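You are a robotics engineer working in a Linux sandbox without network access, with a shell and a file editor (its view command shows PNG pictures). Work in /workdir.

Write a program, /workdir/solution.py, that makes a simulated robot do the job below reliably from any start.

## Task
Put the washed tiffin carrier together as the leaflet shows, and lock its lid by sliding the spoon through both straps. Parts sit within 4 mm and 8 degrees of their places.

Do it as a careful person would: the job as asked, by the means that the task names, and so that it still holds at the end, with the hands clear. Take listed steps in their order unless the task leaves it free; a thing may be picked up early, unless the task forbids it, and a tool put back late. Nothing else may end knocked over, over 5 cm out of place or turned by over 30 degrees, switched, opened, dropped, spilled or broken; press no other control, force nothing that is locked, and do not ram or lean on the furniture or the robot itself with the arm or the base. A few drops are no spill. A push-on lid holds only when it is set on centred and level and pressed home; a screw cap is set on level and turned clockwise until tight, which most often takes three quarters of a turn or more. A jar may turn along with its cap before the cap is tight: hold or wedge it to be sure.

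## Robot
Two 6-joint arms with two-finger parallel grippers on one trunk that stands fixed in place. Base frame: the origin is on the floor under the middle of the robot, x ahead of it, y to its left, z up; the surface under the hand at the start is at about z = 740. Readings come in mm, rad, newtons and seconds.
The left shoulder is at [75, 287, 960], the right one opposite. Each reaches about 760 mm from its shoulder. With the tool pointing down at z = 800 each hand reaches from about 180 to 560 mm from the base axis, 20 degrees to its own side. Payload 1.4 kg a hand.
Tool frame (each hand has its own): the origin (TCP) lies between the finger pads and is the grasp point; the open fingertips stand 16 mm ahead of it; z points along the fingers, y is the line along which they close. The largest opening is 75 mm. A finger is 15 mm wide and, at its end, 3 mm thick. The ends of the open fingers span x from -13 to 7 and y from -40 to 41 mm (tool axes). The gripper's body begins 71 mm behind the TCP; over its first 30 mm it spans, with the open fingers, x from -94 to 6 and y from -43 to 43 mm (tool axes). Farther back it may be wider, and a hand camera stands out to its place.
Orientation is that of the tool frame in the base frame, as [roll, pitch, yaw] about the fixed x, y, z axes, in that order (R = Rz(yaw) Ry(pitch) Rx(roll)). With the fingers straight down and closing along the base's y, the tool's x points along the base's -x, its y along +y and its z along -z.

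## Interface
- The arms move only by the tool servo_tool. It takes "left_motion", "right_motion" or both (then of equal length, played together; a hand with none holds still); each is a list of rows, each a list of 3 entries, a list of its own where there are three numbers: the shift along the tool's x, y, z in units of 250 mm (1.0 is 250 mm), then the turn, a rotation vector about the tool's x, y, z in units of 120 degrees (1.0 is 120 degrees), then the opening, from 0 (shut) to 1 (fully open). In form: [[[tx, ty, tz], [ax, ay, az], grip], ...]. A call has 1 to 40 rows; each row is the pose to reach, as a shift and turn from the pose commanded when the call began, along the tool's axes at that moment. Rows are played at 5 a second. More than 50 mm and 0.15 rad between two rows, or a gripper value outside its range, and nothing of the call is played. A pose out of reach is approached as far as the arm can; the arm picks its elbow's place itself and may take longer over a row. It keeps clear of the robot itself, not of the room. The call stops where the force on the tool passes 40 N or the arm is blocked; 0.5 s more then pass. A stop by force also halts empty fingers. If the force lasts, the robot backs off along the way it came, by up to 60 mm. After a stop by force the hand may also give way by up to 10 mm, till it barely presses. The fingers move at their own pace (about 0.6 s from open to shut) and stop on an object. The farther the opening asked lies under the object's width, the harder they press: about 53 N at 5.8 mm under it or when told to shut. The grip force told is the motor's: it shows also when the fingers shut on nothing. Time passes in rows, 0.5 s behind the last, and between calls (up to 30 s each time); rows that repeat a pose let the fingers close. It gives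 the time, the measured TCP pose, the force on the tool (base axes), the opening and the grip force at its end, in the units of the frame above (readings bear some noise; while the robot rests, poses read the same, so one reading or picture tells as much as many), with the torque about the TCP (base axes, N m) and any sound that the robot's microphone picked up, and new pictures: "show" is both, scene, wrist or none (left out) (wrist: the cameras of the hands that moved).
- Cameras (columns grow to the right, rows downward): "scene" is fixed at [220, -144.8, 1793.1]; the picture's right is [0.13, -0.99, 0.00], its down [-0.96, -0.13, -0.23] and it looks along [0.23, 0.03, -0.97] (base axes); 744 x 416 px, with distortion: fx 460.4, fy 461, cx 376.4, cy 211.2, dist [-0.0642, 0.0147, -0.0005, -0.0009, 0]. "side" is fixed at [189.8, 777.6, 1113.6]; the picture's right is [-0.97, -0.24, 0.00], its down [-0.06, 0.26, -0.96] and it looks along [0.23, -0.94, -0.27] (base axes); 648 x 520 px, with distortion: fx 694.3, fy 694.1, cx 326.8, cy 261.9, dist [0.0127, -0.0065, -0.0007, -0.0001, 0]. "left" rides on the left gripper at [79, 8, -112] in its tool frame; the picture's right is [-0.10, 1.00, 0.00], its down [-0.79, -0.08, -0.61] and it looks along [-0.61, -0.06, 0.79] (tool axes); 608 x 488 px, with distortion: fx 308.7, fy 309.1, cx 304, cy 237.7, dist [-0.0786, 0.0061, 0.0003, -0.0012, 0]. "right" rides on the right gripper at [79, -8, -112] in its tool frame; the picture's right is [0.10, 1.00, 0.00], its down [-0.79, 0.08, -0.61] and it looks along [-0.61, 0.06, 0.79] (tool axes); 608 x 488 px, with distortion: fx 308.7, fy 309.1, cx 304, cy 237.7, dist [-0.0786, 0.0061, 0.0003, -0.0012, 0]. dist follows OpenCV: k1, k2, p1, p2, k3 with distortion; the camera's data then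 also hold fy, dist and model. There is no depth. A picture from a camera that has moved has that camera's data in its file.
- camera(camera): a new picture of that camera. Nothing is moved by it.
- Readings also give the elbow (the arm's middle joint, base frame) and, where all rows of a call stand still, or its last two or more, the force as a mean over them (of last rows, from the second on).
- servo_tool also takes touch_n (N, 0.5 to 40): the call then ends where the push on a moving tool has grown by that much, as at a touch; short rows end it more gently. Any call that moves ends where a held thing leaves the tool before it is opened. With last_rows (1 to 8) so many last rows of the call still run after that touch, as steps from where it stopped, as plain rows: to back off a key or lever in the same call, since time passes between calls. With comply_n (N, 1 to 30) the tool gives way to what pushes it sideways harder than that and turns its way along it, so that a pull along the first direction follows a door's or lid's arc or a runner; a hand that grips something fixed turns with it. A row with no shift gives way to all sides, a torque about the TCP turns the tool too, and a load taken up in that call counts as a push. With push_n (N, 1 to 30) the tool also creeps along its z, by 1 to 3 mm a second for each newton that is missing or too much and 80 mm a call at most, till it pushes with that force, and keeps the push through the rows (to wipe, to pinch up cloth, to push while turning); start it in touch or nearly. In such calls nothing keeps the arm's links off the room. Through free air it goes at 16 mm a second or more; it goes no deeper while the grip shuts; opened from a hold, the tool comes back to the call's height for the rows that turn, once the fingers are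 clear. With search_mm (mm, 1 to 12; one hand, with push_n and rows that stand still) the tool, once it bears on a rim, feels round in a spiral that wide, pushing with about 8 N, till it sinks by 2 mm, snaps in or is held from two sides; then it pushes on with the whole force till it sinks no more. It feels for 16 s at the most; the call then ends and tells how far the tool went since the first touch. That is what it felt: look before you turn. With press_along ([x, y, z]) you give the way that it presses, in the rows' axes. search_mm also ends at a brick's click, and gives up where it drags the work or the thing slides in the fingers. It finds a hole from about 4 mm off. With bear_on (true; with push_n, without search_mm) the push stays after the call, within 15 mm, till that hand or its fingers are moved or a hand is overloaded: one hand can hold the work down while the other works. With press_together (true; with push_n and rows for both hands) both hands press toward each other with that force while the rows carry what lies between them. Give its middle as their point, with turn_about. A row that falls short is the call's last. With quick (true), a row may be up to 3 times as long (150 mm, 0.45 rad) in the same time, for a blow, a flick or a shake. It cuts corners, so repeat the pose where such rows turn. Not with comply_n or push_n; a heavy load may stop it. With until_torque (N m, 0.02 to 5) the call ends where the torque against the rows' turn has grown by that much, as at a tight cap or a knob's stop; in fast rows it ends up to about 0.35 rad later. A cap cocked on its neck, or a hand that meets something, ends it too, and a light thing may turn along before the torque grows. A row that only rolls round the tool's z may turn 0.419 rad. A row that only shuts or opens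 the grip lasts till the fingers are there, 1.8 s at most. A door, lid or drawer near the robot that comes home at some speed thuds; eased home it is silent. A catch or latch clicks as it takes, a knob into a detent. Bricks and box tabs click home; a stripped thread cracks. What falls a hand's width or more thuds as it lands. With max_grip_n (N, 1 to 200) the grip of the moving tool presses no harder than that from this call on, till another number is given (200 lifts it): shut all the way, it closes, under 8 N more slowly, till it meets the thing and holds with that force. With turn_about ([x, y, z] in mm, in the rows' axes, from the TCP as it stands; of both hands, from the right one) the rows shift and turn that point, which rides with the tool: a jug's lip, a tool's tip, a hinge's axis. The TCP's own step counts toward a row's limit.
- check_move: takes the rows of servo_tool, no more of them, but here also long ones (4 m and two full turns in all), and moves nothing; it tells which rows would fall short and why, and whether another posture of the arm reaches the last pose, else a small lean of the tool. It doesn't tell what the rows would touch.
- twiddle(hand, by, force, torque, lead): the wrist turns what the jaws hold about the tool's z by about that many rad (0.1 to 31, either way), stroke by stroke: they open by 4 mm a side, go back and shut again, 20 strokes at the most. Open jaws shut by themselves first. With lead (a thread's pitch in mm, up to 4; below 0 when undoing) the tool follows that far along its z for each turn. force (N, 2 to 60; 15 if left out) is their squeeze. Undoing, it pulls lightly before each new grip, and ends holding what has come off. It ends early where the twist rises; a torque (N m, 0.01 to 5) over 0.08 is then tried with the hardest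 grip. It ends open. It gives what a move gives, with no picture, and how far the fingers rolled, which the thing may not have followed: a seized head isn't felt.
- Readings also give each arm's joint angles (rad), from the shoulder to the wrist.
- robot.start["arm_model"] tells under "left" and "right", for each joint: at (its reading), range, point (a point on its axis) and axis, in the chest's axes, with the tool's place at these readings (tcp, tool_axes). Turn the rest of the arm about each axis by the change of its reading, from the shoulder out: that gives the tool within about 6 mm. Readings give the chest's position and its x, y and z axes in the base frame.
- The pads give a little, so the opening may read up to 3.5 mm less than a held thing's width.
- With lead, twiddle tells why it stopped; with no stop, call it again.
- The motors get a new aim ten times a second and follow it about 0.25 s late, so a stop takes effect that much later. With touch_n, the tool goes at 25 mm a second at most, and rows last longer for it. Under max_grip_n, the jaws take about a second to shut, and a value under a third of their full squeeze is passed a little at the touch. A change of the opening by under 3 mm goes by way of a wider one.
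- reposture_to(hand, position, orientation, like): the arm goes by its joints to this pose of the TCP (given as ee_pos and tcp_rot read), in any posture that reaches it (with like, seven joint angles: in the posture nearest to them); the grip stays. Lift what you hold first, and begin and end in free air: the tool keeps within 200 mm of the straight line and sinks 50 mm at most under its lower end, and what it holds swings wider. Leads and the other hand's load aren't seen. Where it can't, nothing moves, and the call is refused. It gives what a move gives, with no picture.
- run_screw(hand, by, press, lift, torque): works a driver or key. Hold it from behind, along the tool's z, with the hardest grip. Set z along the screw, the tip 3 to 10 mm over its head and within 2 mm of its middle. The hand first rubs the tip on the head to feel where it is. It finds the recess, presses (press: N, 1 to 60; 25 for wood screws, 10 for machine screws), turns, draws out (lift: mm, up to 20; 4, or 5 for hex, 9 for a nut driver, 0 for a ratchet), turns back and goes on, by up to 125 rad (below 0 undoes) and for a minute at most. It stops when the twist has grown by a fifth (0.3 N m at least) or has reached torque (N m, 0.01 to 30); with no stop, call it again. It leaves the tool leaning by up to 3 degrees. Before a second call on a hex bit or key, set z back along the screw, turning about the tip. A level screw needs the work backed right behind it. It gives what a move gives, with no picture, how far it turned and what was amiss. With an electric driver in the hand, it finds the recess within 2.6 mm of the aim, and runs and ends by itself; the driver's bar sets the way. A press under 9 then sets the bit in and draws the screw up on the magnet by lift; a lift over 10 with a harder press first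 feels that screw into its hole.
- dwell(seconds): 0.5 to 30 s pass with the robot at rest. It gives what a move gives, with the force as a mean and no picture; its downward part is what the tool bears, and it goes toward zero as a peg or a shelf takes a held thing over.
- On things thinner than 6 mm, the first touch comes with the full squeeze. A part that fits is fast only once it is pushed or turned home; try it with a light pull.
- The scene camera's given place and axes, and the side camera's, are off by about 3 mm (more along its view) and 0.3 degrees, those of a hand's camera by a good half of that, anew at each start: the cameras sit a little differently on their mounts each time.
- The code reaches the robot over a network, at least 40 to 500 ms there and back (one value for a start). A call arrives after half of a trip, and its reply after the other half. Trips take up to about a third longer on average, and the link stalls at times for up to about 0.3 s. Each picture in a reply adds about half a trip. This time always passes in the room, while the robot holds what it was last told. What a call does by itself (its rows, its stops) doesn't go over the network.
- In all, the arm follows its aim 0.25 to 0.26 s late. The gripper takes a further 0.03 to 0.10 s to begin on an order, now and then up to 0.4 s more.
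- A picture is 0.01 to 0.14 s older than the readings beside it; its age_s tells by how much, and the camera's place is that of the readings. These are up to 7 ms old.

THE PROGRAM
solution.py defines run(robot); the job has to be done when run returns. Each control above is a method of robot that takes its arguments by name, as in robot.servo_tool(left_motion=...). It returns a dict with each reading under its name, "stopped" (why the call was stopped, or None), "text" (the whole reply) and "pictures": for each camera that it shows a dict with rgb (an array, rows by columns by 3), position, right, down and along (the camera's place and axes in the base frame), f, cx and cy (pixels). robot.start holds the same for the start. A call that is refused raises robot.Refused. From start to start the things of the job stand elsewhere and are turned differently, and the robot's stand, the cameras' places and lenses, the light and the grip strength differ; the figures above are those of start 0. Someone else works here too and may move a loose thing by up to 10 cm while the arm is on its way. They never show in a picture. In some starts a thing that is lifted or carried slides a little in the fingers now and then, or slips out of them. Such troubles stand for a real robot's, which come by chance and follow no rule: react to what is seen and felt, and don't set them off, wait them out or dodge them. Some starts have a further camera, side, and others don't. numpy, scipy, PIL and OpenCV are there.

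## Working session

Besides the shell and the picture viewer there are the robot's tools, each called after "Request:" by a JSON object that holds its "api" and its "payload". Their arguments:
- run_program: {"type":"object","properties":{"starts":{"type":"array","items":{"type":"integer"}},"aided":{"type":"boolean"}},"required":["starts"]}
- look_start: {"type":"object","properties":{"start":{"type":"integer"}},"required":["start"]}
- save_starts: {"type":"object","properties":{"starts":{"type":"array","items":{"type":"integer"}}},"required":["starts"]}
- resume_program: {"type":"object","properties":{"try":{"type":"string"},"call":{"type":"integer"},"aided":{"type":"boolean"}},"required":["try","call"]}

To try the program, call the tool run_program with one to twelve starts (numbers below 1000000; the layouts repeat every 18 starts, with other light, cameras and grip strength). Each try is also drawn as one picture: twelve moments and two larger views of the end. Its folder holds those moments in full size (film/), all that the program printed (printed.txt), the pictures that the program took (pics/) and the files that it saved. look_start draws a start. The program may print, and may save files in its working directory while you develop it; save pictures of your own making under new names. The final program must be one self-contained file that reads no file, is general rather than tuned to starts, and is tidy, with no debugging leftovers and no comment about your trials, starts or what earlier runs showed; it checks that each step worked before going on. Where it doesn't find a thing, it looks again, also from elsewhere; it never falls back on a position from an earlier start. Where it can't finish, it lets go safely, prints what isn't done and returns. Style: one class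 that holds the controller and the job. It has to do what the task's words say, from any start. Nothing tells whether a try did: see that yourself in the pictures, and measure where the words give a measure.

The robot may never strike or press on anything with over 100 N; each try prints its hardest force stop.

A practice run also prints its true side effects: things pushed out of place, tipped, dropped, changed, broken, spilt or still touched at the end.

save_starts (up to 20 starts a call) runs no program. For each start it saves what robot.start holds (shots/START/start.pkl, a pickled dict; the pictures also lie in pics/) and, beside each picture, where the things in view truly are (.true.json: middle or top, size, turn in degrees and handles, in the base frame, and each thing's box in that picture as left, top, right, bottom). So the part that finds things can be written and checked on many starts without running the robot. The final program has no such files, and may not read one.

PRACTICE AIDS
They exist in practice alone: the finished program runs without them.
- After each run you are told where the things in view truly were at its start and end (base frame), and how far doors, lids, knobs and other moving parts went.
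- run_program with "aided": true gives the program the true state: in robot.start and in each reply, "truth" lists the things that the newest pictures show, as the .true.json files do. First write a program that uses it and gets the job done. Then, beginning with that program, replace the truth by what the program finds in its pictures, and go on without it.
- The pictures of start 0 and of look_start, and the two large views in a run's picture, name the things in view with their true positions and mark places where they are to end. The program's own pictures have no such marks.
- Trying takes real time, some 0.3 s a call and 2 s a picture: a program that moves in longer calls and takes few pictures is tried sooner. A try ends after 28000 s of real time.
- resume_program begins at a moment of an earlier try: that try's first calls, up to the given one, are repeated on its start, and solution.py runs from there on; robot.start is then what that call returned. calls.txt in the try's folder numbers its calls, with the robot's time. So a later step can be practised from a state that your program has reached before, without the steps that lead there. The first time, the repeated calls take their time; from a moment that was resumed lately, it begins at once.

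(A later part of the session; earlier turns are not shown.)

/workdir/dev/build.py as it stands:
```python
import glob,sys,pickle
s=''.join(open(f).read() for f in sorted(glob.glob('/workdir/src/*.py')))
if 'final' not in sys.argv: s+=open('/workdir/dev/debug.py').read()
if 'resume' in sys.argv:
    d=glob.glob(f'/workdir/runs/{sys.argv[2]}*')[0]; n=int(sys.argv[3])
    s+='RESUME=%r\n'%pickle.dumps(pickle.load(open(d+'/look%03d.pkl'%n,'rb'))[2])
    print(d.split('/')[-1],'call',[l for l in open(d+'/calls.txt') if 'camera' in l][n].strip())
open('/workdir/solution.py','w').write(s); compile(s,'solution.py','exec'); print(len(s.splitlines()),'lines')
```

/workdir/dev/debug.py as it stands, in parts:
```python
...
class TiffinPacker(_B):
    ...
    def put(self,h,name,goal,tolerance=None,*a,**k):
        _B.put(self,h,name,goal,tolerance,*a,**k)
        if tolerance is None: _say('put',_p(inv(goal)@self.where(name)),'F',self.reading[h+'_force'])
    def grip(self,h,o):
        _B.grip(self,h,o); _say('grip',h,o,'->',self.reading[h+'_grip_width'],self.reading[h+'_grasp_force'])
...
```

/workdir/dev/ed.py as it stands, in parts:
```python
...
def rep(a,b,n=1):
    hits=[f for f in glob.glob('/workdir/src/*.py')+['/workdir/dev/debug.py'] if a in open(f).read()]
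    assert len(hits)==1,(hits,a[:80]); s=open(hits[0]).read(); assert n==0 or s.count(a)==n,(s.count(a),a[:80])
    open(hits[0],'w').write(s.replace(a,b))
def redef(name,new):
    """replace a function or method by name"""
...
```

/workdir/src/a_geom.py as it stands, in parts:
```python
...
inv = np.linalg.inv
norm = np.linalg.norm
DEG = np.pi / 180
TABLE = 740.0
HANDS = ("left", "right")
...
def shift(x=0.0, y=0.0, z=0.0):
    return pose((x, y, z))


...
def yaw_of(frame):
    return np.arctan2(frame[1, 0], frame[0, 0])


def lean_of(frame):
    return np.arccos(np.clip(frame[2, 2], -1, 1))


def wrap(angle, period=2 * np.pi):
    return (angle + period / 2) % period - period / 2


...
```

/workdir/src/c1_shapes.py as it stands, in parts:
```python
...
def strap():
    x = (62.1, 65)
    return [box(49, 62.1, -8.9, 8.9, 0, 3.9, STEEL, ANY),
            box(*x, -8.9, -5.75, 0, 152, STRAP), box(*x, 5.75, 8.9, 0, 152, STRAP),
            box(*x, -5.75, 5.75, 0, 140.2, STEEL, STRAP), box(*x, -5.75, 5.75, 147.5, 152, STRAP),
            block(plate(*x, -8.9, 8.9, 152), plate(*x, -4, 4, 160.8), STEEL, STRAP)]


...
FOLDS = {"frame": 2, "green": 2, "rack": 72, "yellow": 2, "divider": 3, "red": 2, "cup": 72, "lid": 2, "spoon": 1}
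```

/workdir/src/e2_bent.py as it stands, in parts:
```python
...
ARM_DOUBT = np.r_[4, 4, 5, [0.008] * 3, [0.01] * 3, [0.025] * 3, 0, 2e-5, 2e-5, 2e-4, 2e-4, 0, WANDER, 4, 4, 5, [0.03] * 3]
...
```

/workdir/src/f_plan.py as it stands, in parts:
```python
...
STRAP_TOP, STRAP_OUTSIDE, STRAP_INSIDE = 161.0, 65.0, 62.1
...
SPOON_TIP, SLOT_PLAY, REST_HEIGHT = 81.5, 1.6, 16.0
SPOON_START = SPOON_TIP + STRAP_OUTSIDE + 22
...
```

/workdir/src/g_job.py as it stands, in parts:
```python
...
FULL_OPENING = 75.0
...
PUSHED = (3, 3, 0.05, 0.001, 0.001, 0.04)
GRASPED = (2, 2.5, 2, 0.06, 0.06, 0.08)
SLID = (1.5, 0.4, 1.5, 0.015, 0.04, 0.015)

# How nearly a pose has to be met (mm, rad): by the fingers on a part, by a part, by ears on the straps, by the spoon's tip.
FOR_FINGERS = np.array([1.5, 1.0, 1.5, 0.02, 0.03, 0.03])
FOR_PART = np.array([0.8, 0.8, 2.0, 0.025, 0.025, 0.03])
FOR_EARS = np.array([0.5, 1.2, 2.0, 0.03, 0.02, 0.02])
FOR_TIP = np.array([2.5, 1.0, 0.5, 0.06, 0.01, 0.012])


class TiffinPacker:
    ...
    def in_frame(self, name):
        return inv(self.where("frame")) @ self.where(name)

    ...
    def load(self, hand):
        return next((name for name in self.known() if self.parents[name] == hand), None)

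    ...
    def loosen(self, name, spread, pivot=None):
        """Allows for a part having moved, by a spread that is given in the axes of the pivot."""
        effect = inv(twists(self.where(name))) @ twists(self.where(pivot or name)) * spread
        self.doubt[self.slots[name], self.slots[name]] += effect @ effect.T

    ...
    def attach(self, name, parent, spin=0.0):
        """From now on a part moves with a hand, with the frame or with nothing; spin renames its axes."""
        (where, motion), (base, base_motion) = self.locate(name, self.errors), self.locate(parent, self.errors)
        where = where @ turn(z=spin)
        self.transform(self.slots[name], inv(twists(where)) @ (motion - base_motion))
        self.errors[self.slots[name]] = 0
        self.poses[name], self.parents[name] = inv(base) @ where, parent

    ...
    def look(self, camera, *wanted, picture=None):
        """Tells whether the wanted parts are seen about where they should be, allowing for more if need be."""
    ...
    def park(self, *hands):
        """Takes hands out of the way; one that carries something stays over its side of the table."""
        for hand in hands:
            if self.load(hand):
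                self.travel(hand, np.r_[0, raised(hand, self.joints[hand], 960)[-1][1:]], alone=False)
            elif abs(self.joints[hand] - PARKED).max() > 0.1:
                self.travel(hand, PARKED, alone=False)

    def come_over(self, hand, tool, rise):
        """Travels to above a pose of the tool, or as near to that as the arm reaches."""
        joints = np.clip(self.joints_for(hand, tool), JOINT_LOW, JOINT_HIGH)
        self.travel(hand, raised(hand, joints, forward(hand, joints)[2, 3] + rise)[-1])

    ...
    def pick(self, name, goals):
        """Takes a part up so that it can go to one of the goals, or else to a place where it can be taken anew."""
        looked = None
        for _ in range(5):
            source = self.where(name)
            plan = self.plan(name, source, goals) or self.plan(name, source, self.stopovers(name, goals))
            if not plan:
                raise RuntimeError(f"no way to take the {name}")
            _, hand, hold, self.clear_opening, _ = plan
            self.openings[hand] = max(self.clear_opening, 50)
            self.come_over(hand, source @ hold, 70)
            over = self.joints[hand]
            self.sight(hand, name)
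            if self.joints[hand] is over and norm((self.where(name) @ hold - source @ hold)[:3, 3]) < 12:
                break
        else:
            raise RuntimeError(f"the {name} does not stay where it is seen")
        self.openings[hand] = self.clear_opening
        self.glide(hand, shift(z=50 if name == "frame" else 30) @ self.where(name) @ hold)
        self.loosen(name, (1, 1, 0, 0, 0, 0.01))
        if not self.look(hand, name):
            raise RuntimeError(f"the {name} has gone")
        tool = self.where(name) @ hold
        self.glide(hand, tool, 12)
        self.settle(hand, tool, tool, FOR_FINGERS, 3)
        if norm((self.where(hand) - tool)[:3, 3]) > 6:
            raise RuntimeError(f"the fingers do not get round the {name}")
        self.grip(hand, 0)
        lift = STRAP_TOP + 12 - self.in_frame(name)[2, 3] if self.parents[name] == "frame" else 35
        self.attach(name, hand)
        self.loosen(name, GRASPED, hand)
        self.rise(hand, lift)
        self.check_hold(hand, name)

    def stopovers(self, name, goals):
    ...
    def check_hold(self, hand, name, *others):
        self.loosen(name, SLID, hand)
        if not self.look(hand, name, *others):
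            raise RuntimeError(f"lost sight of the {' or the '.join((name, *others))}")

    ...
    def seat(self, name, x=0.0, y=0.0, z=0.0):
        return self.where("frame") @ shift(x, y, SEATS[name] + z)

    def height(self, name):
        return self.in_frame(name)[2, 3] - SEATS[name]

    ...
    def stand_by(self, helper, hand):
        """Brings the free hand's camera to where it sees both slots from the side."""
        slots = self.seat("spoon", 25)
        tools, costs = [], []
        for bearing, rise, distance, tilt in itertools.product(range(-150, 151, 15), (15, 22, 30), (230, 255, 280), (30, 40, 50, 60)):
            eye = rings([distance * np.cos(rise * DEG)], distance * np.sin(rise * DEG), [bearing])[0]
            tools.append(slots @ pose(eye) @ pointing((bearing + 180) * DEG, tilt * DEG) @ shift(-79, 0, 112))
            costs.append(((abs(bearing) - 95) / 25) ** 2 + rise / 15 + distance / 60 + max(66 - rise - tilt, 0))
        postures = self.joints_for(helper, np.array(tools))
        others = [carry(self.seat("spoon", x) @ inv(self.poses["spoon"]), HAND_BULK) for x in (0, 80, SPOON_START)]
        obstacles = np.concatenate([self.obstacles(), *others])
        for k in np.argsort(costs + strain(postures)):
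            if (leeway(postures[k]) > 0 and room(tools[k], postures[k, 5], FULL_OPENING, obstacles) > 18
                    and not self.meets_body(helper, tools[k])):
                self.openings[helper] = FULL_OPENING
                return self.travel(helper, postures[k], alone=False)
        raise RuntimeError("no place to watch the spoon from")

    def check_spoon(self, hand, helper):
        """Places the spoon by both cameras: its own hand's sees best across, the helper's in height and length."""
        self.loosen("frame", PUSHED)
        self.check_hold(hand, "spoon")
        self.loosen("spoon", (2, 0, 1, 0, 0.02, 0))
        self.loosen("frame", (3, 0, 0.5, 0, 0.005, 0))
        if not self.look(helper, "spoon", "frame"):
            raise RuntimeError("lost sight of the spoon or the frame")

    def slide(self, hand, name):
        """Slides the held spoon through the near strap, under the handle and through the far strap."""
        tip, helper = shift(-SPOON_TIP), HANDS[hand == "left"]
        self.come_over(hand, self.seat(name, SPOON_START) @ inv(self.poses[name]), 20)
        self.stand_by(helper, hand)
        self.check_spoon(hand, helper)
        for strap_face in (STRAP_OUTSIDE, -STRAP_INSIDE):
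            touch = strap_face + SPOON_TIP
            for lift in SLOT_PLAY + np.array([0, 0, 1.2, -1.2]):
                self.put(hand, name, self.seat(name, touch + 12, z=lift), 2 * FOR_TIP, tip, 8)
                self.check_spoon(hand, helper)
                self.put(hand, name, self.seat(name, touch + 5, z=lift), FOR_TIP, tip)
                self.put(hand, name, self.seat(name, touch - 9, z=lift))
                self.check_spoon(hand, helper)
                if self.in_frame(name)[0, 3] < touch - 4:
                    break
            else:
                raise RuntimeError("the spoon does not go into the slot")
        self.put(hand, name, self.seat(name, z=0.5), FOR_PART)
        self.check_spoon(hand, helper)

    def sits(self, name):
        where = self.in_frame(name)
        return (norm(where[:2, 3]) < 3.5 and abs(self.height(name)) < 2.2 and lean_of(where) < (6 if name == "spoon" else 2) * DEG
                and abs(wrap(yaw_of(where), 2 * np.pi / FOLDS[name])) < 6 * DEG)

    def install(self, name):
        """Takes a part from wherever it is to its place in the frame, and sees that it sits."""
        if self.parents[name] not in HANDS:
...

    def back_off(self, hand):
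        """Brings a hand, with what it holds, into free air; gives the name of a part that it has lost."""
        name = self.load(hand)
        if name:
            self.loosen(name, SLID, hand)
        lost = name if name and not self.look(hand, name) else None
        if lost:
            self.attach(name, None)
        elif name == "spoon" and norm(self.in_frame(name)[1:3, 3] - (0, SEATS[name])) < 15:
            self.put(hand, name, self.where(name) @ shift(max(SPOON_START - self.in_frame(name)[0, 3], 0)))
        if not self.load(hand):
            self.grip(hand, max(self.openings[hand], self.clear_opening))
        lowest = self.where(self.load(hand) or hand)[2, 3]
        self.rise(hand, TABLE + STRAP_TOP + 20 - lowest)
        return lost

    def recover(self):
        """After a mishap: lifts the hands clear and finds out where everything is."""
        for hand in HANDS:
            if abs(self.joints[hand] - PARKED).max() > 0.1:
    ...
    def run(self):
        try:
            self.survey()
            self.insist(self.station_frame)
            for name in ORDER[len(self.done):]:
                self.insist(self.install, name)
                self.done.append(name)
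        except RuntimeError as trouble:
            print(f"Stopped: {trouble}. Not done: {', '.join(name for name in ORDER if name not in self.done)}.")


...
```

```bash
cd /workdir && sed -n 255,286p src/g_job.py; cat dev/ed.py; ls dev runs
```

```text
            moves = inv(forward(hand, way[first - 1])) @ forward(hand, way[first:first + 40])
            grip = min(1.0, self.openings[hand] / FULL_OPENING)
            rows = [as_row(move, grip) for move in moves]
            self.reading = self.robot.servo_tool(**{hand + "_motion": rows})
            self.commands[hand] = way[first + len(rows) - 1]
            if "out of reach" in self.reading["text"]:
                self.jolted.add(hand)
            if self.reading["stopped"]:
                break
        read = inverse(hand, self.read_tool(hand))
        kept = np.exp(-abs(read - self.joints[hand]).max() / 0.5)
        wander = self.slots[hand].start + np.arange(18, 24)
        self.transform(wander, kept * np.eye(len(self.errors))[wander])
        self.doubt[wander, wander] += (1 - kept ** 2) * WANDER ** 2
        behind = self.joints[hand]
        for command in way:
            behind = np.clip(behind, command - DEAD_BAND - 0.012, command + DEAD_BAND + 0.012)
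        self.joints[hand] = np.clip(behind, read - GEAR_PLAY, read + GEAR_PLAY)
        if self.reading["stopped"]:
            self.commands[hand] = read
            self.jolted.add(hand)
            raise RuntimeError(f"the {hand} hand was stopped: {self.reading['stopped']}")

    def sag(self, hand, joints):
        """How far the weight of what a hand carries pulls each joint from its command."""
        name = self.load(hand)
        if not name:
            return np.zeros(6)
        weight = sum(WEIGHTS[part] for part in self.with_contents(name))
        return weight * levers(*linkage(hand, joints), self.poses[name][:3, 3]) / STIFFNESS

    def follow(self, hand, way, learn=True):
import glob
def rep(a,b,n=1):
    hits=[f for f in glob.glob('/workdir/src/*.py')+['/workdir/dev/debug.py'] if a in open(f).read()]
    assert len(hits)==1,(hits,a[:80]); s=open(hits[0]).read(); assert n==0 or s.count(a)==n,(s.count(a),a[:80])
    open(hits[0],'w').write(s.replace(a,b))
def redef(name,new):
    """replace a function or method by name"""
    import re
    for f in glob.glob('/workdir/src/*.py'):
        s=open(f).read(); m=re.search(r'^( *)def %s\(.*\n(?:(?:\1 .*)?\n)*'%name,s,re.M)
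        if m:
            open(f,'w').write(s[:m.start()]+(new.strip('\n')+('\n\n' if m.group(1) and not s[m.end():].startswith('def ') else '\n\n\n') if new else '')+s[m.end():]); return
    assert 0,name
dev:
D.json
an1.py
ba.py
base0.py
base1.py
base2.py
build.py
cams.pkl
colours.py
debug.py
ed.py
lib.py
mont.py
off.py
ov.py
rl.py
sends.py
shapes.py
t1.py
t2.py
t3.py
t4.py
t5.py
t6.py
t7.py
t8.py
t9.py

runs:
002_start0
003_start0
003_start3
004_start0
005_start0
005_start12
005_start16
005_start4
006_start0
007_start0
008_start0
009_start0
010_start0
011_start0
012_start0
013_start0
```

View /workdir/start0/pics/000_scene.png

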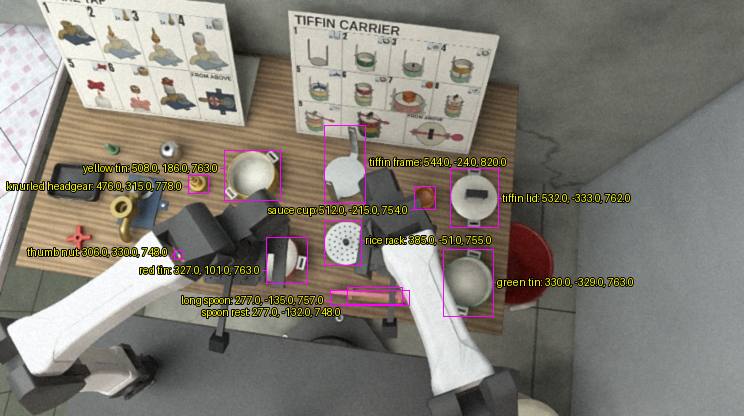

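```bash
cd /workdir && grep -n "" runs/013_start0/log.txt | sed -n 1,200p | cut -c1-200 | grep -n -A14 -B8 "grip right 52\|grip left 52" | head -70
```

```text
27-27:     spoon hold [108.1 0.5 7.1] lean 0.8 rel [7.8 0.9 2.0][-0.1 0.6 0.2] frame [425.3 -17.1 738.7] TRUE [9.0 1.5 1.5] yaw 0 tilt 2
28-28:  fit#9 left OK fra:149/76/77 spo:45/60/61
29-29:     spoon hold [108.9 0.5 7.2] lean 0.4 rel [9.3 0.8 1.6][0.0 0.1 0.2] frame [425.2 -14.5 738.3] TRUE [9.0 1.5 1.5] yaw 0 tilt 2
30-30:  settle [-1.3 1.5 0.1][0.1 -0.0 0.0] x6 [0.6 -0.0 2.2][0.3 -0.7 0.3]
31-31:  fit#10 right OK spo:28/67/55
32-32:     spoon hold [108.1 0.4 7.2] lean 1.0 rel [-1.4 -0.6 4.5][-0.2 0.7 0.3] frame [425.6 -17.2 738.5] TRUE [-0.0 -0.4 3.5] yaw 0 tilt 2
33-33:  fit#11 left OK fra:146/75/75 spo:48/67/62
34-34:     spoon hold [109.5 0.4 7.6] lean 0.2 rel [0.5 -0.9 2.9][-0.1 -0.3 0.4] frame [425.2 -13.5 737.9] TRUE [-0.0 -0.4 3.5] yaw 0 tilt 2
35:35: grip right 52 -> 52.0 0.0
36-36: fit#12 right OK spo:40/75/73
37-37:    spoon rel [0.0 -0.4 2.8][0.1 1.0 0.4] frame [425.1 -16.9 738.0] TRUE [-0.0 -0.4 0.5] yaw 0 tilt 0
38-38:> install spoon c34 t680
39-39: > pick spoon  c34 t680
40-40:  plan spoon ('0.0', 'right', '[106 -0 6]', 'tilt 30', '[425 -18 878]') 0.0s
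41-41:  fit#13 right OK spo:39/74/73
42-42:     spoon rel [0.2 -0.6 2.3][-0.1 0.7 0.5] frame [425.5 -17.5 738.1] TRUE [-0.0 -0.4 0.5] yaw 0 tilt 0
43-43:  fit#14 right OK spo:41/75/72
44-44:     spoon rel [0.2 -0.7 1.9][-0.3 0.5 0.5] frame [425.6 -17.8 738.1] TRUE [-0.0 -0.4 0.5] yaw 0 tilt 0
45-45:  settle [0.3 -2.2 -0.6][0.2 0.2 0.1] x2 [0.6 0.8 1.5][-0.4 -0.3 0.2]
46-46:  grip right 0 -> 31.2 52.9
47-47:  fit#15 right FAIL fra?158/39/41 spo?34/35/43
48-48:  fit#15 right FAIL fra?157/39/40 spo?35/35/43
49-49:  fit#15 right FAIL fra?163/35/34 spo?51/27/31
50-50:  !! lost sight of the spoon
51-51:> recover c45 t703
52-52: fit#16 right FAIL fra?156/39/39 spo?35/36/42
53-53: fit#16 right FAIL fra?167/38/36 spo?36/21/38
54-54: fit#16 right FAIL fra?163/38/37 spo?54/29/44
55:55: grip right 52 -> 52.0 0.0
56-56: fit#17 right OK fra?156/37/34 spo:41/71/69
57-57:    spoon rel [8.8 -5.1 1.2][-0.2 -0.0 0.2] frame [425.6 -17.9 738.1] TRUE [-3.0 -1.4 0.5] yaw 1 tilt 0
58-58: fit#18 scene OK fra?174/39/40 spo:49/77/80
59-59: > find frame c51 t715
60-60:  > search scene  frame c52 t715
61-61:   fit#19 scene OK fra?174/39/39 spo:48/77/78
62-62:   fit#19 scene OK fra:172/76/75
63-63:> install spoon c52 t715
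64-64: > pick spoon  c52 t715
65-65:  plan spoon ('0.0', 'right', '[106 -0 6]', 'tilt 30', '[422 -31 880]') 0.0s
66-66:  fit#20 right FAIL spo?42/36/20
67-67:  fit#20 right OK spo:42/74/72
68-68:     spoon rel [-1.3 -0.1 3.6][-0.3 0.5 0.2] frame [422.2 -30.4 739.9] TRUE [-3.0 -1.4 0.5] yaw 1 tilt 0
69-69:  fit#21 right OK spo:43/71/68
```

```bash
cd /workdir && cat dev/rl.py dev/off.py dev/mont.py; cat runs/011_start0/printed.txt | cut -c1-400 | head -30; ls runs/011_start0 | grep -v look
```

```text
# replay looks: python3 dev/rl.py RUN n[,n..] [crop x0,y0,x1,y1] [zoom] [raw]
import sys,os,glob,pickle
os.environ['OPENBLAS_NUM_THREADS']='1'; sys.path.insert(0,'/workdir/dev')
from mont import mont
os.makedirs('/tmp/off',exist_ok=True); os.chdir('/tmp/off')
exec(''.join(open(f).read() for f in sorted(glob.glob('/workdir/src/*.py')))+open('/workdir/dev/debug.py').read())
np.set_printoptions(suppress=True,linewidth=200,precision=2)
def load(run,n):
    c,p,st,tr=pickle.load(open(glob.glob(f'/workdir/runs/{run}*')[0]+'/look%03d.pkl'%n,'rb')); j=object.__new__(TiffinPacker); j.__dict__.update(st); _G.truth=tr
    return j,c,p,tr
def overlay(j,c,p,z=1,crop=None,raw=False):
    im=cv2.resize(p['rgb'][:,:,::-1],None,fx=z,fy=z,interpolation=cv2.INTER_CUBIC)
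    if not raw and j.known():
        e=j.expect(c,p,j.errors)[0]
        for a,b in e.pixels:
            a,b=a*.7+b*.3,a*.3+b*.7
            cv2.line(im,tuple(np.round(((a+.5)*z-.5)*16).astype(int)),tuple(np.round(((b+.5)*z-.5)*16).astype(int)),(255,255,0),1,cv2.LINE_AA,4)
    if crop: im=im[int(crop[1]*z):int(crop[3]*z),int(crop[0]*z):int(crop[2]*z)]
    return im
if __name__=='__main__' and len(sys.argv)>2 and sys.argv[0].endswith('rl.py'):
    A=sys.argv; crop=eval(A[3]) if len(A)>3 else None; z=float(A[4]) if len(A)>4 else 1; ims=[]
    for n in A[2].split(','):
        j,c,p,tr=load(A[1],int(n))
        if 'raw' not in A: j.fit(c,p)
        ims.append(overlay(j,c,p,z,crop,'raw' in A))
    mont(ims,min(len(ims),max(1,1650//ims[0].shape[1])),'/workdir/v/a.png')
# kinematic dry run: ideal arm, no pictures after the survey
import sys,os,glob,pickle
os.environ['OPENBLAS_NUM_THREADS']='1'
os.makedirs('/tmp/off',exist_ok=True); os.chdir('/tmp/off')
exec(open('/workdir/solution.py').read())
class Fake:
    def __init__(s,st,pic): s.start=st; s.pic=pic
    def camera(s,camera): return dict(pictures={camera:dict(s.pic)})
class Dry(TiffinPacker):
    def send(s,h,c): pass
    def follow(s,h,way,learn=True):
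        s.joints[h]=np.array(way[-1]); n=s.load(h)
        if s.clutter is not None and len(way)>8:
            T=true_tool(h,way,s.errors[s.slots[h]]); g=[room(t,q[5],s.openings[h],s.obstacles(n),n and (n,s.poses[n])) for t,q in zip(T,way)]
            _say('follow',h,len(way),'gap %.0f %.0f %.0f'%(g[0],min(g),g[-1]),'top %.0f'%T[:,2,3].max(),'lean %.0f'%max(lean_of(t@s.poses[n])/DEG for t in T) if n else '')
    def fit(s,c,p,wanted=()): return TiffinPacker.fit(s,c,p,wanted) if c=='scene' else s.known()
    def settle(s,*a): pass
    def meets_body(s,*a): return False
    def sits(s,n): return True
for a in sys.argv[1:]:
    if a.isdigit():
        st,log,_=pickle.load(open(f'/workdir/runs/005_start{a}/log.pkl','rb')); pic=log[0][2]['pictures']['scene']
    j=Dry(Fake(st,pic)); t=_tm.time(); j.run(); print(a,j.done,round(_tm.time()-t))
import sys, cv2, numpy as np
def mont(ims,cols,out,scale=1):
    ims=[cv2.imread(i) if isinstance(i,str) else i for i in ims]
    h=max(i.shape[0] for i in ims); w=max(i.shape[1] for i in ims)
    rows=(len(ims)+cols-1)//cols
    M=np.zeros((rows*h,cols*w,3),np.uint8)
    for k,i in enumerate(ims): M[k//cols*h:k//cols*h+i.shape[0],k%cols*w:k%cols*w+i.shape[1]]=i
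    if scale!=1: M=cv2.resize(M,None,fx=scale,fy=scale,interpolation=cv2.INTER_CUBIC if scale>1 else cv2.INTER_AREA)
    cv2.imwrite(out,M)
if __name__=='__main__':
    mont(sys.argv[4:],int(sys.argv[2]),sys.argv[1],float(sys.argv[3]))
lost sight of the divider or the frame
lost sight of the divider or the frame
the spoon is not seen in the frame
no way to take the spoon
no way to take the spoon
no way to take the spoon
Stopped: too many tries. Not done: spoon.
calls.txt
film
film.png
log.txt
pics
printed.txt
sends.pkl
solution.py
```

```bash
cd /workdir && git init -q . 2>/dev/null; mv src/e2_bent.py src/e_bent.py; cat > /tmp/e.py <<'EOF'
exec(open('/workdir/dev/ed.py').read())
rep('''                self.openings[helper] = FULL_OPENING
''','''                self.openings[helper] = FULL_OPENING
                self.doubt[self.slots[helper], self.slots[helper]] += np.diag(0.4 * ARM_DOUBT) ** 2
''')
redef('check_spoon','''
    def check_spoon(self, hand, helper):
        """Places the spoon by both cameras: its own hand's sees best across, the helper's in height and length."""
        self.loosen("frame", PUSHED)
        self.check_hold(hand, "spoon")
        self.loosen("spoon", (1, 0, 1, 0, 0.02, 0))
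        if not self.look(helper, "spoon", "frame"):
            raise RuntimeError("lost sight of the spoon or the frame")

    def spoon_in_slot(self):
        x, y, _ = self.in_frame("spoon")[:3, 3]
        return abs(x) < SPOON_START - 10 and abs(y) < 15 and abs(self.height("spoon")) < 15
''')
redef('slide','''
    def slide(self, hand, name):
        """Slides the held spoon through the near strap, under the handle and through the far strap."""
        tip, helper = shift(-SPOON_TIP), HANDS[hand == "left"]
        if not self.spoon_in_slot():
            self.come_over(hand, self.seat(name, SPOON_START) @ inv(self.poses[name]), 20)
        self.stand_by(helper, hand)
        self.check_spoon(hand, helper)
        for strap_face in (STRAP_OUTSIDE, -STRAP_INSIDE):
            touch, lifts = strap_face + SPOON_TIP, [0, 0, 1.2, -1.2]
            while self.in_frame(name)[0, 3] > touch - 4:
                if not lifts:
                    raise RuntimeError("the spoon does not go into the slot")
                lift = SLOT_PLAY + lifts.pop(0)
                self.put(hand, name, self.seat(name, touch + 12, z=lift), 2 * FOR_TIP, tip, 8)
                self.check_spoon(hand, helper)
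                self.put(hand, name, self.seat(name, touch + 5, z=lift), FOR_TIP, tip)
                self.put(hand, name, self.seat(name, touch - 9, z=lift))
                self.check_spoon(hand, helper)
        for _ in range(3):
            if abs(self.in_frame(name)[0, 3]) > 1.3:
                self.put(hand, name, self.seat(name, z=1), FOR_SHAFT)
                self.check_spoon(hand, helper)
''')
rep('''FOR_TIP = np.array([2.5, 1.0, 0.5, 0.06, 0.01, 0.012])
''','''FOR_TIP = np.array([2.5, 1.0, 0.5, 0.06, 0.01, 0.012])
FOR_SHAFT = np.array([0.9, 3.0, 3.0, 0.1, 0.04, 0.04])
''')
rep("by ears on the straps, by the spoon's tip.","by ears on the straps,\n# by the spoon's tip before a slot and by its shaft in both slots.")
redef('sits','''
    def sits(self, name):
        where = self.in_frame(name)
        rise, lean = (3.5, 6 * DEG) if name == "spoon" else (2.2, 2 * DEG)
        return (norm(where[:2, 3]) < 3.2 and abs(self.height(name)) < rise and lean_of(where) < lean
                and abs(wrap(yaw_of(where), 2 * np.pi / FOLDS[name])) < 6 * DEG)
''')
rep('''        self.loosen(name, GRASPED, hand)
        self.rise(hand, lift)
''','''        self.loosen(name, GRASPED, hand)
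        if not (name == "spoon" and self.spoon_in_slot()):
            self.rise(hand, lift)
''')
rep("        looked = None\n","")
rep('''        if not self.look(hand, name):
            raise RuntimeError(f"the {name} is not seen in the frame")
''','''        if not all(self.look(camera, name) for camera in (HANDS if name == "spoon" else [hand])):
            raise RuntimeError(f"the {name} is not seen in the frame")
''')
redef('back_off','''
    def back_off(self, hand):
        """Brings a hand, with what it holds, into free air; gives the name of a part that it has lost."""
        name = self.load(hand)
        self.grip(hand, self.openings[hand])
        lost = name if self.reading[hand + "_grip_width"] < 1 else None
        if lost:
            self.attach(name, None)
        elif name:
            self.loosen(name, SLID, hand)
            self.look(hand, name)
            if name == "spoon" and self.spoon_in_slot():
                self.put(hand, name, self.where(name) @ shift(SPOON_START - self.in_frame(name)[0, 3]))
        if not self.load(hand):
            self.grip(hand, max(self.openings[hand], self.clear_opening))
        lowest = self.where(self.load(hand) or hand)[2, 3]
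        self.rise(hand, TABLE + STRAP_TOP + 20 - lowest)
        return lost
''')
rep('''                self.done.append(name)
''','''                self.done.append(name)
            self.park(*HANDS)
''')
EOF
python3 /tmp/e.py && python3 dev/build.py && printf 'runs\nshots\npics\nv\nstart0\n' > .gitignore && git add -A >/dev/null && git -c user.name=me -c user.email=a@b commit -qm base && echo ok
```

```text
1536 linesbash: git: command not found
```

Request:
{"api": "run_program", "payload": {"starts": [0,1,2,3,4,5], "aided": true}}

```text
start 0: the program ran to its end; ended at 672 s after 492 calls; force stops 0; side effects: none; picture: runs/014_start0/film.png
truly, at the start (base frame, mm): tiffin frame middle [544.0, -24.0, 820.0], turned 166.0 degrees; green tin middle [330.0, -329.0, 763.0], turned -8.0 degrees; yellow tin middle [508.0, 186.0, 763.0], turned 142.0 degrees; red tin middle [327.0, 101.0, 763.0], turned 86.0 degrees; rice rack middle [385.0, -51.0, 755.0], turned -166.0 degrees; divider middle [371.0, -184.0, 755.0], turned -19.0 degrees; sauce cup middle [512.0, -215.0, 754.0], turned 177.0 degrees; tiffin lid middle [532.0, -333.0, 762.0], turned 4.0 degrees; long spoon middle [277.0, -135.0, 757.0], turned -87.0 degrees; spoon rest middle [277.0, -132.0, 748.0], turned -87.0 degrees; thumb nut middle [306.0, 330.0, 748.0], turned -90.0 degrees; new washer middle [391.0, 325.0, 759.0], turned -90.0 degrees; knurled headgear middle [476.0, 315.0, 778.0], turned -90.0 degrees
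truly, at the end (base frame, mm): tiffin frame middle [424.0, -14.0, 820.0], turned 91.0 degrees; green tin middle [425.0, -14.0, 767.0], turned 91.0 degrees; yellow tin middle [424.0, -14.0, 809.0], turned 91.0 degrees; red tin middle [425.0, -13.0, 851.0], turned 91.0 degrees; rice rack middle [424.0, -15.0, 766.0], turned 106.0 degrees; divider middle [426.0, -25.0, 808.0], turned -89.0 degrees; sauce cup middle [423.0, -14.0, 849.0], turned 40.0 degrees; tiffin lid middle [425.0, -12.0, 890.0], turned 91.0 degrees; long spoon middle [424.0, -33.0, 881.0], turned -89.0 degrees; spoon rest middle [277.0, -132.0, 748.0], turned -87.0 degrees; cross handle middle [311.0, 575.0, 746.0], turned -75.0 degrees; thumb nut middle [306.0, 330.0, 748.0], turned -90.0 degrees; new washer middle [391.0, 325.0, 759.0], turned -90.0 degrees; scrap tray middle [441.0, 615.0, 753.0], turned -88.0 degrees

start 1: the program ran to its end; ended at 458 s after 243 calls; force stops 0; side effects: tf red is still touched; picture: runs/014_start1/film.png
truly, at the start (base frame, mm): tiffin frame middle [596.0, 62.0, 820.0], turned -161.0 degrees; green tin middle [393.0, -206.0, 763.0], turned -178.0 degrees; yellow tin middle [587.0, 261.0, 763.0], turned -19.0 degrees; red tin middle [398.0, 324.0, 763.0], turned -161.0 degrees; rice rack middle [431.0, 152.0, 755.0], turned -96.0 degrees; divider middle [437.0, 1.0, 755.0], turned 151.0 degrees; sauce cup middle [536.0, -61.0, 754.0], turned -100.0 degrees; tiffin lid middle [554.0, -198.0, 762.0], turned -1.0 degrees; long spoon middle [326.0, 32.0, 757.0], turned -93.0 degrees; spoon rest middle [326.0, 35.0, 748.0], turned -93.0 degrees; thumb nut middle [356.0, 480.0, 748.0], turned -90.0 degrees; new washer middle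 [441.0, 475.0, 759.0], turned -90.0 degrees; knurled headgear middle [526.0, 465.0, 778.0], turned -90.0 degrees
truly, at the end (base frame, mm): tiffin frame middle [426.0, -24.0, 820.0], turned -90.0 degrees; green tin middle [425.0, -25.0, 767.0], turned -90.0 degrees; yellow tin middle [427.0, -24.0, 809.0], turned -90.0 degrees; red tin middle [427.0, -25.0, 889.0], turned 90.0 degrees; rice rack middle [427.0, -25.0, 766.0], turned -127.0 degrees; divider middle [416.0, -18.0, 808.0], turned 150.0 degrees; sauce cup middle [536.0, -61.0, 754.0], turned -100.0 degrees; tiffin lid middle [554.0, -198.0, 762.0], turned -1.0 degrees; long spoon middle [326.0, 32.0, 757.0], turned -93.0 degrees; spoon rest middle [326.0, 35.0, 748.0], turned -93.0 degrees; tiffin leaflet middle [785.0, 50.0, 873.0], turned -90.0 degrees
    raise LinAlgError("SVD did not converge")
numpy.linalg.LinAlgError: SVD did not converge

start 2: the program ran to its end; ended at 721 s after 379 calls; force stops 0; side effects: none; picture: runs/014_start2/film.png
truly, at the start (base frame, mm): tiffin frame middle [582.0, 68.0, 820.0], turned -72.0 degrees; green tin middle [389.0, -184.0, 763.0], turned -5.0 degrees; yellow tin middle [556.0, 299.0, 763.0], turned -97.0 degrees; red tin middle [374.0, 301.0, 763.0], turned -153.0 degrees; rice rack middle [437.0, 124.0, 755.0], turned -82.0 degrees; divider middle [443.0, -52.0, 755.0], turned -17.0 degrees; sauce cup middle [630.0, -73.0, 754.0], turned 52.0 degrees; tiffin lid middle [580.0, -222.0, 762.0], turned 158.0 degrees; long spoon middle [335.0, 33.0, 757.0], turned -83.0 degrees; spoon rest middle [335.0, 36.0, 748.0], turned -83.0 degrees; thumb nut middle [356.0, 480.0, 748.0], turned -90.0 degrees; new washer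 middle [441.0, 475.0, 759.0], turned -90.0 degrees; knurled headgear middle [526.0, 465.0, 778.0], turned -90.0 degrees
truly, at the end (base frame, mm): tiffin frame middle [432.0, -22.0, 820.0], turned -89.0 degrees; green tin middle [432.0, -21.0, 767.0], turned 91.0 degrees; yellow tin middle [431.0, -22.0, 809.0], turned -89.0 degrees; red tin middle [431.0, -22.0, 851.0], turned 91.0 degrees; rice rack middle [432.0, -19.0, 766.0], turned -125.0 degrees; divider middle [442.0, -17.0, 808.0], turned 30.0 degrees; sauce cup middle [432.0, -21.0, 849.0], turned 22.0 degrees; tiffin lid middle [433.0, -22.0, 890.0], turned 91.0 degrees; long spoon middle [335.0, 33.0, 757.0], turned -83.0 degrees; thumb nut middle [356.0, 480.0, 748.0], turned -90.0 degrees; spoon rest middle [335.0, 36.0, 748.0], turned -83.0 degrees; new washer middle [441.0, 475.0, 759.0], turned -90.0 degrees; cross handle middle [361.0, 725.0, 746.0], turned -75.0 degrees
the right hand was stopped: stopped in row 10 (right hand): the held thing left the tool; the commanded pose is now the measured one
no way to take the spoon
no way to take the spoon
no way to take the spoon
no way to take the spoon
Stopped: too many tries. Not done: spoon.

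start 3: the program ran to its end; ended at 212 s after 125 calls; force stops 0; side effects: none; picture: runs/014_start3/film.png
truly, at the start (base frame, mm): tiffin frame middle [593.0, -86.0, 820.0], turned -100.0 degrees; green tin middle [402.0, -342.0, 763.0], turned -1.0 degrees; yellow tin middle [529.0, 114.0, 763.0], turned 89.0 degrees; red tin middle [372.0, 167.0, 763.0], turned -178.0 degrees; rice rack middle [437.0, -55.0, 755.0], turned -98.0 degrees; divider middle [439.0, -199.0, 755.0], turned -33.0 degrees; sauce cup middle [544.0, -229.0, 754.0], turned -168.0 degrees; tiffin lid middle [571.0, -332.0, 762.0], turned -1.0 degrees; long spoon middle [338.0, -122.0, 757.0], turned -90.0 degrees; spoon rest middle [338.0, -118.0, 748.0], turned -90.0 degrees; thumb nut middle [356.0, 330.0, 748.0], turned -90.0 degrees; new washer middle [441.0, 325.0, 759.0], turned -90.0 degrees; knurled headgear middle [526.0, 315.0, 778.0], turned -90.0 degrees
truly, at the end (base frame, mm): tiffin frame middle [593.0, -86.0, 820.0], turned -100.0 degrees; green tin middle [402.0, -342.0, 763.0], turned -1.0 degrees; yellow tin middle [529.0, 114.0, 763.0], turned 89.0 degrees; red tin middle [372.0, 167.0, 763.0], turned -178.0 degrees; rice rack middle [475.0, 249.0, 755.0], turned -103.0 degrees; divider middle [439.0, -199.0, 755.0], turned -33.0 degrees; sauce cup middle [544.0, -229.0, 754.0], turned -168.0 degrees; tiffin lid middle [571.0, -332.0, 762.0], turned -1.0 degrees; long spoon middle [338.0, -122.0, 757.0], turned -90.0 degrees; spoon rest middle [338.0, -118.0, 748.0], turned -90.0 degrees; cross handle middle [361.0, 575.0, 746.0], turned -75.0 degrees; thumb nut middle [356.0, 330.0, 748.0], turned -90.0 degrees
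the rack has gone
the frame has gone
no way to take the frame
no way to take the frame
Stopped: too many tries. Not done: green, rack, yellow, divider, red, cup, lid, spoon.

start 4: the program ran to its end; ended at 632 s after 353 calls; force stops 0; side effects: none; picture: runs/014_start4/film.png
truly, at the start (base frame, mm): tiffin frame middle [487.0, -46.0, 820.0], turned 1.0 degrees; green tin middle [292.0, -336.0, 763.0], turned -93.0 degrees; yellow tin middle [439.0, 198.0, 763.0], turned 87.0 degrees; red tin middle [277.0, 147.0, 763.0], turned -6.0 degrees; rice rack middle [339.0, -50.0, 755.0], turned -88.0 degrees; divider middle [351.0, -189.0, 755.0], turned -148.0 degrees; sauce cup middle [488.0, -183.0, 754.0], turned 21.0 degrees; tiffin lid middle [468.0, -347.0, 762.0], turned -106.0 degrees; long spoon middle [248.0, -126.0, 757.0], turned -88.0 degrees; spoon rest middle [248.0, -123.0, 748.0], turned -88.0 degrees; thumb nut middle [256.0, 330.0, 748.0], turned -90.0 degrees; new washer middle [341.0, 325.0, 759.0], turned -90.0 degrees; knurled headgear middle [426.0, 315.0, 778.0], turned -90.0 degrees; tiffin leaflet middle [685.0, -100.0, 873.0], turned -90.0 degrees; bell cover middle [496.0, 400.0, 760.0], turned -90.0 degrees
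truly, at the end (base frame, mm): tiffin frame middle [460.0, -6.0, 820.0], turned 90.0 degrees; green tin middle [461.0, -5.0, 767.0], turned 90.0 degrees; yellow tin middle [460.0, -6.0, 809.0], turned 90.0 degrees; red tin middle [460.0, -6.0, 851.0], turned -90.0 degrees; rice rack middle [460.0, -5.0, 766.0], turned -106.0 degrees; divider middle [451.0, 2.0, 808.0], turned 149.0 degrees; sauce cup middle [460.0, -7.0, 849.0], turned 71.0 degrees; tiffin lid middle [460.0, -5.0, 890.0], turned -90.0 degrees; long spoon middle [459.0, -26.0, 881.0], turned -91.0 degrees; spoon rest middle [248.0, -123.0, 748.0], turned -88.0 degrees; cross handle middle [261.0, 575.0, 746.0], turned -75.0 degrees; thumb nut middle [256.0, 330.0, 748.0], turned -90.0 degrees; new washer middle [341.0, 325.0, 759.0], turned -90.0 degrees; scrap tray middle [391.0, 615.0, 753.0], turned -88.0 degrees; knurled headgear middle [426.0, 315.0, 778.0], turned -90.0 degrees
the right hand was stopped: stopped in row 10 (right hand): the held thing left the tool; the commanded pose is now the measured one

start 5: the program ran to its end; ended at 676 s after 477 calls; force stops 0; side effects: none; picture: runs/014_start5/film.png
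truly, at the start (base frame, mm): tiffin frame middle [446.0, 0.0, 820.0], turned -90.0 degrees; green tin middle [290.0, -231.0, 763.0], turned -58.0 degrees; yellow tin middle [495.0, 237.0, 763.0], turned -107.0 degrees; red tin middle [286.0, 284.0, 763.0], turned 114.0 degrees; rice rack middle [322.0, 88.0, 755.0], turned -98.0 degrees; divider middle [309.0, -67.0, 755.0], turned 8.0 degrees; sauce cup middle [540.0, 32.0, 754.0], turned 100.0 degrees; tiffin lid middle [476.0, -168.0, 762.0], turned -2.0 degrees; long spoon middle [225.0, -4.0, 757.0], turned -94.0 degrees; spoon rest middle [225.0, -1.0, 748.0], turned -94.0 degrees; new washer middle [341.0, 425.0, 759.0], turned -90.0 degrees; knurled headgear middle [426.0, 415.0, 778.0], turned -90.0 degrees; thumb nut middle [256.0, 430.0, 748.0], turned -90.0 degrees; tiffin leaflet middle [685.0, 0.0, 873.0], turned -90.0 degrees
truly, at the end (base frame, mm): tiffin frame middle [446.0, -1.0, 820.0], turned -90.0 degrees; green tin middle [445.0, -1.0, 767.0], turned 90.0 degrees; yellow tin middle [446.0, 0.0, 809.0], turned -90.0 degrees; red tin middle [447.0, 0.0, 851.0], turned 90.0 degrees; rice rack middle [445.0, 0.0, 766.0], turned -158.0 degrees; divider middle [445.0, -13.0, 808.0], turned -91.0 degrees; sauce cup middle [447.0, -1.0, 849.0], turned 54.0 degrees; tiffin lid middle [446.0, -2.0, 890.0], turned -90.0 degrees; long spoon middle [225.0, -4.0, 757.0], turned -94.0 degrees; spoon rest middle [225.0, -1.0, 748.0], turned -94.0 degrees; thumb nut middle [256.0, 430.0, 748.0], turned -90.0 degrees; cross handle middle [261.0, 675.0, 746.0], turned -75.0 degrees; new washer middle [341.0, 425.0, 759.0], turned -90.0 degrees; knurled headgear middle [426.0, 415.0, 778.0], turned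 -90.0 degrees
the divider has gone
no way to take the spoon
no way to take the spoon
no way to take the spoon
no way to take the spoon
Stopped: too many tries. Not done: spoon.
```

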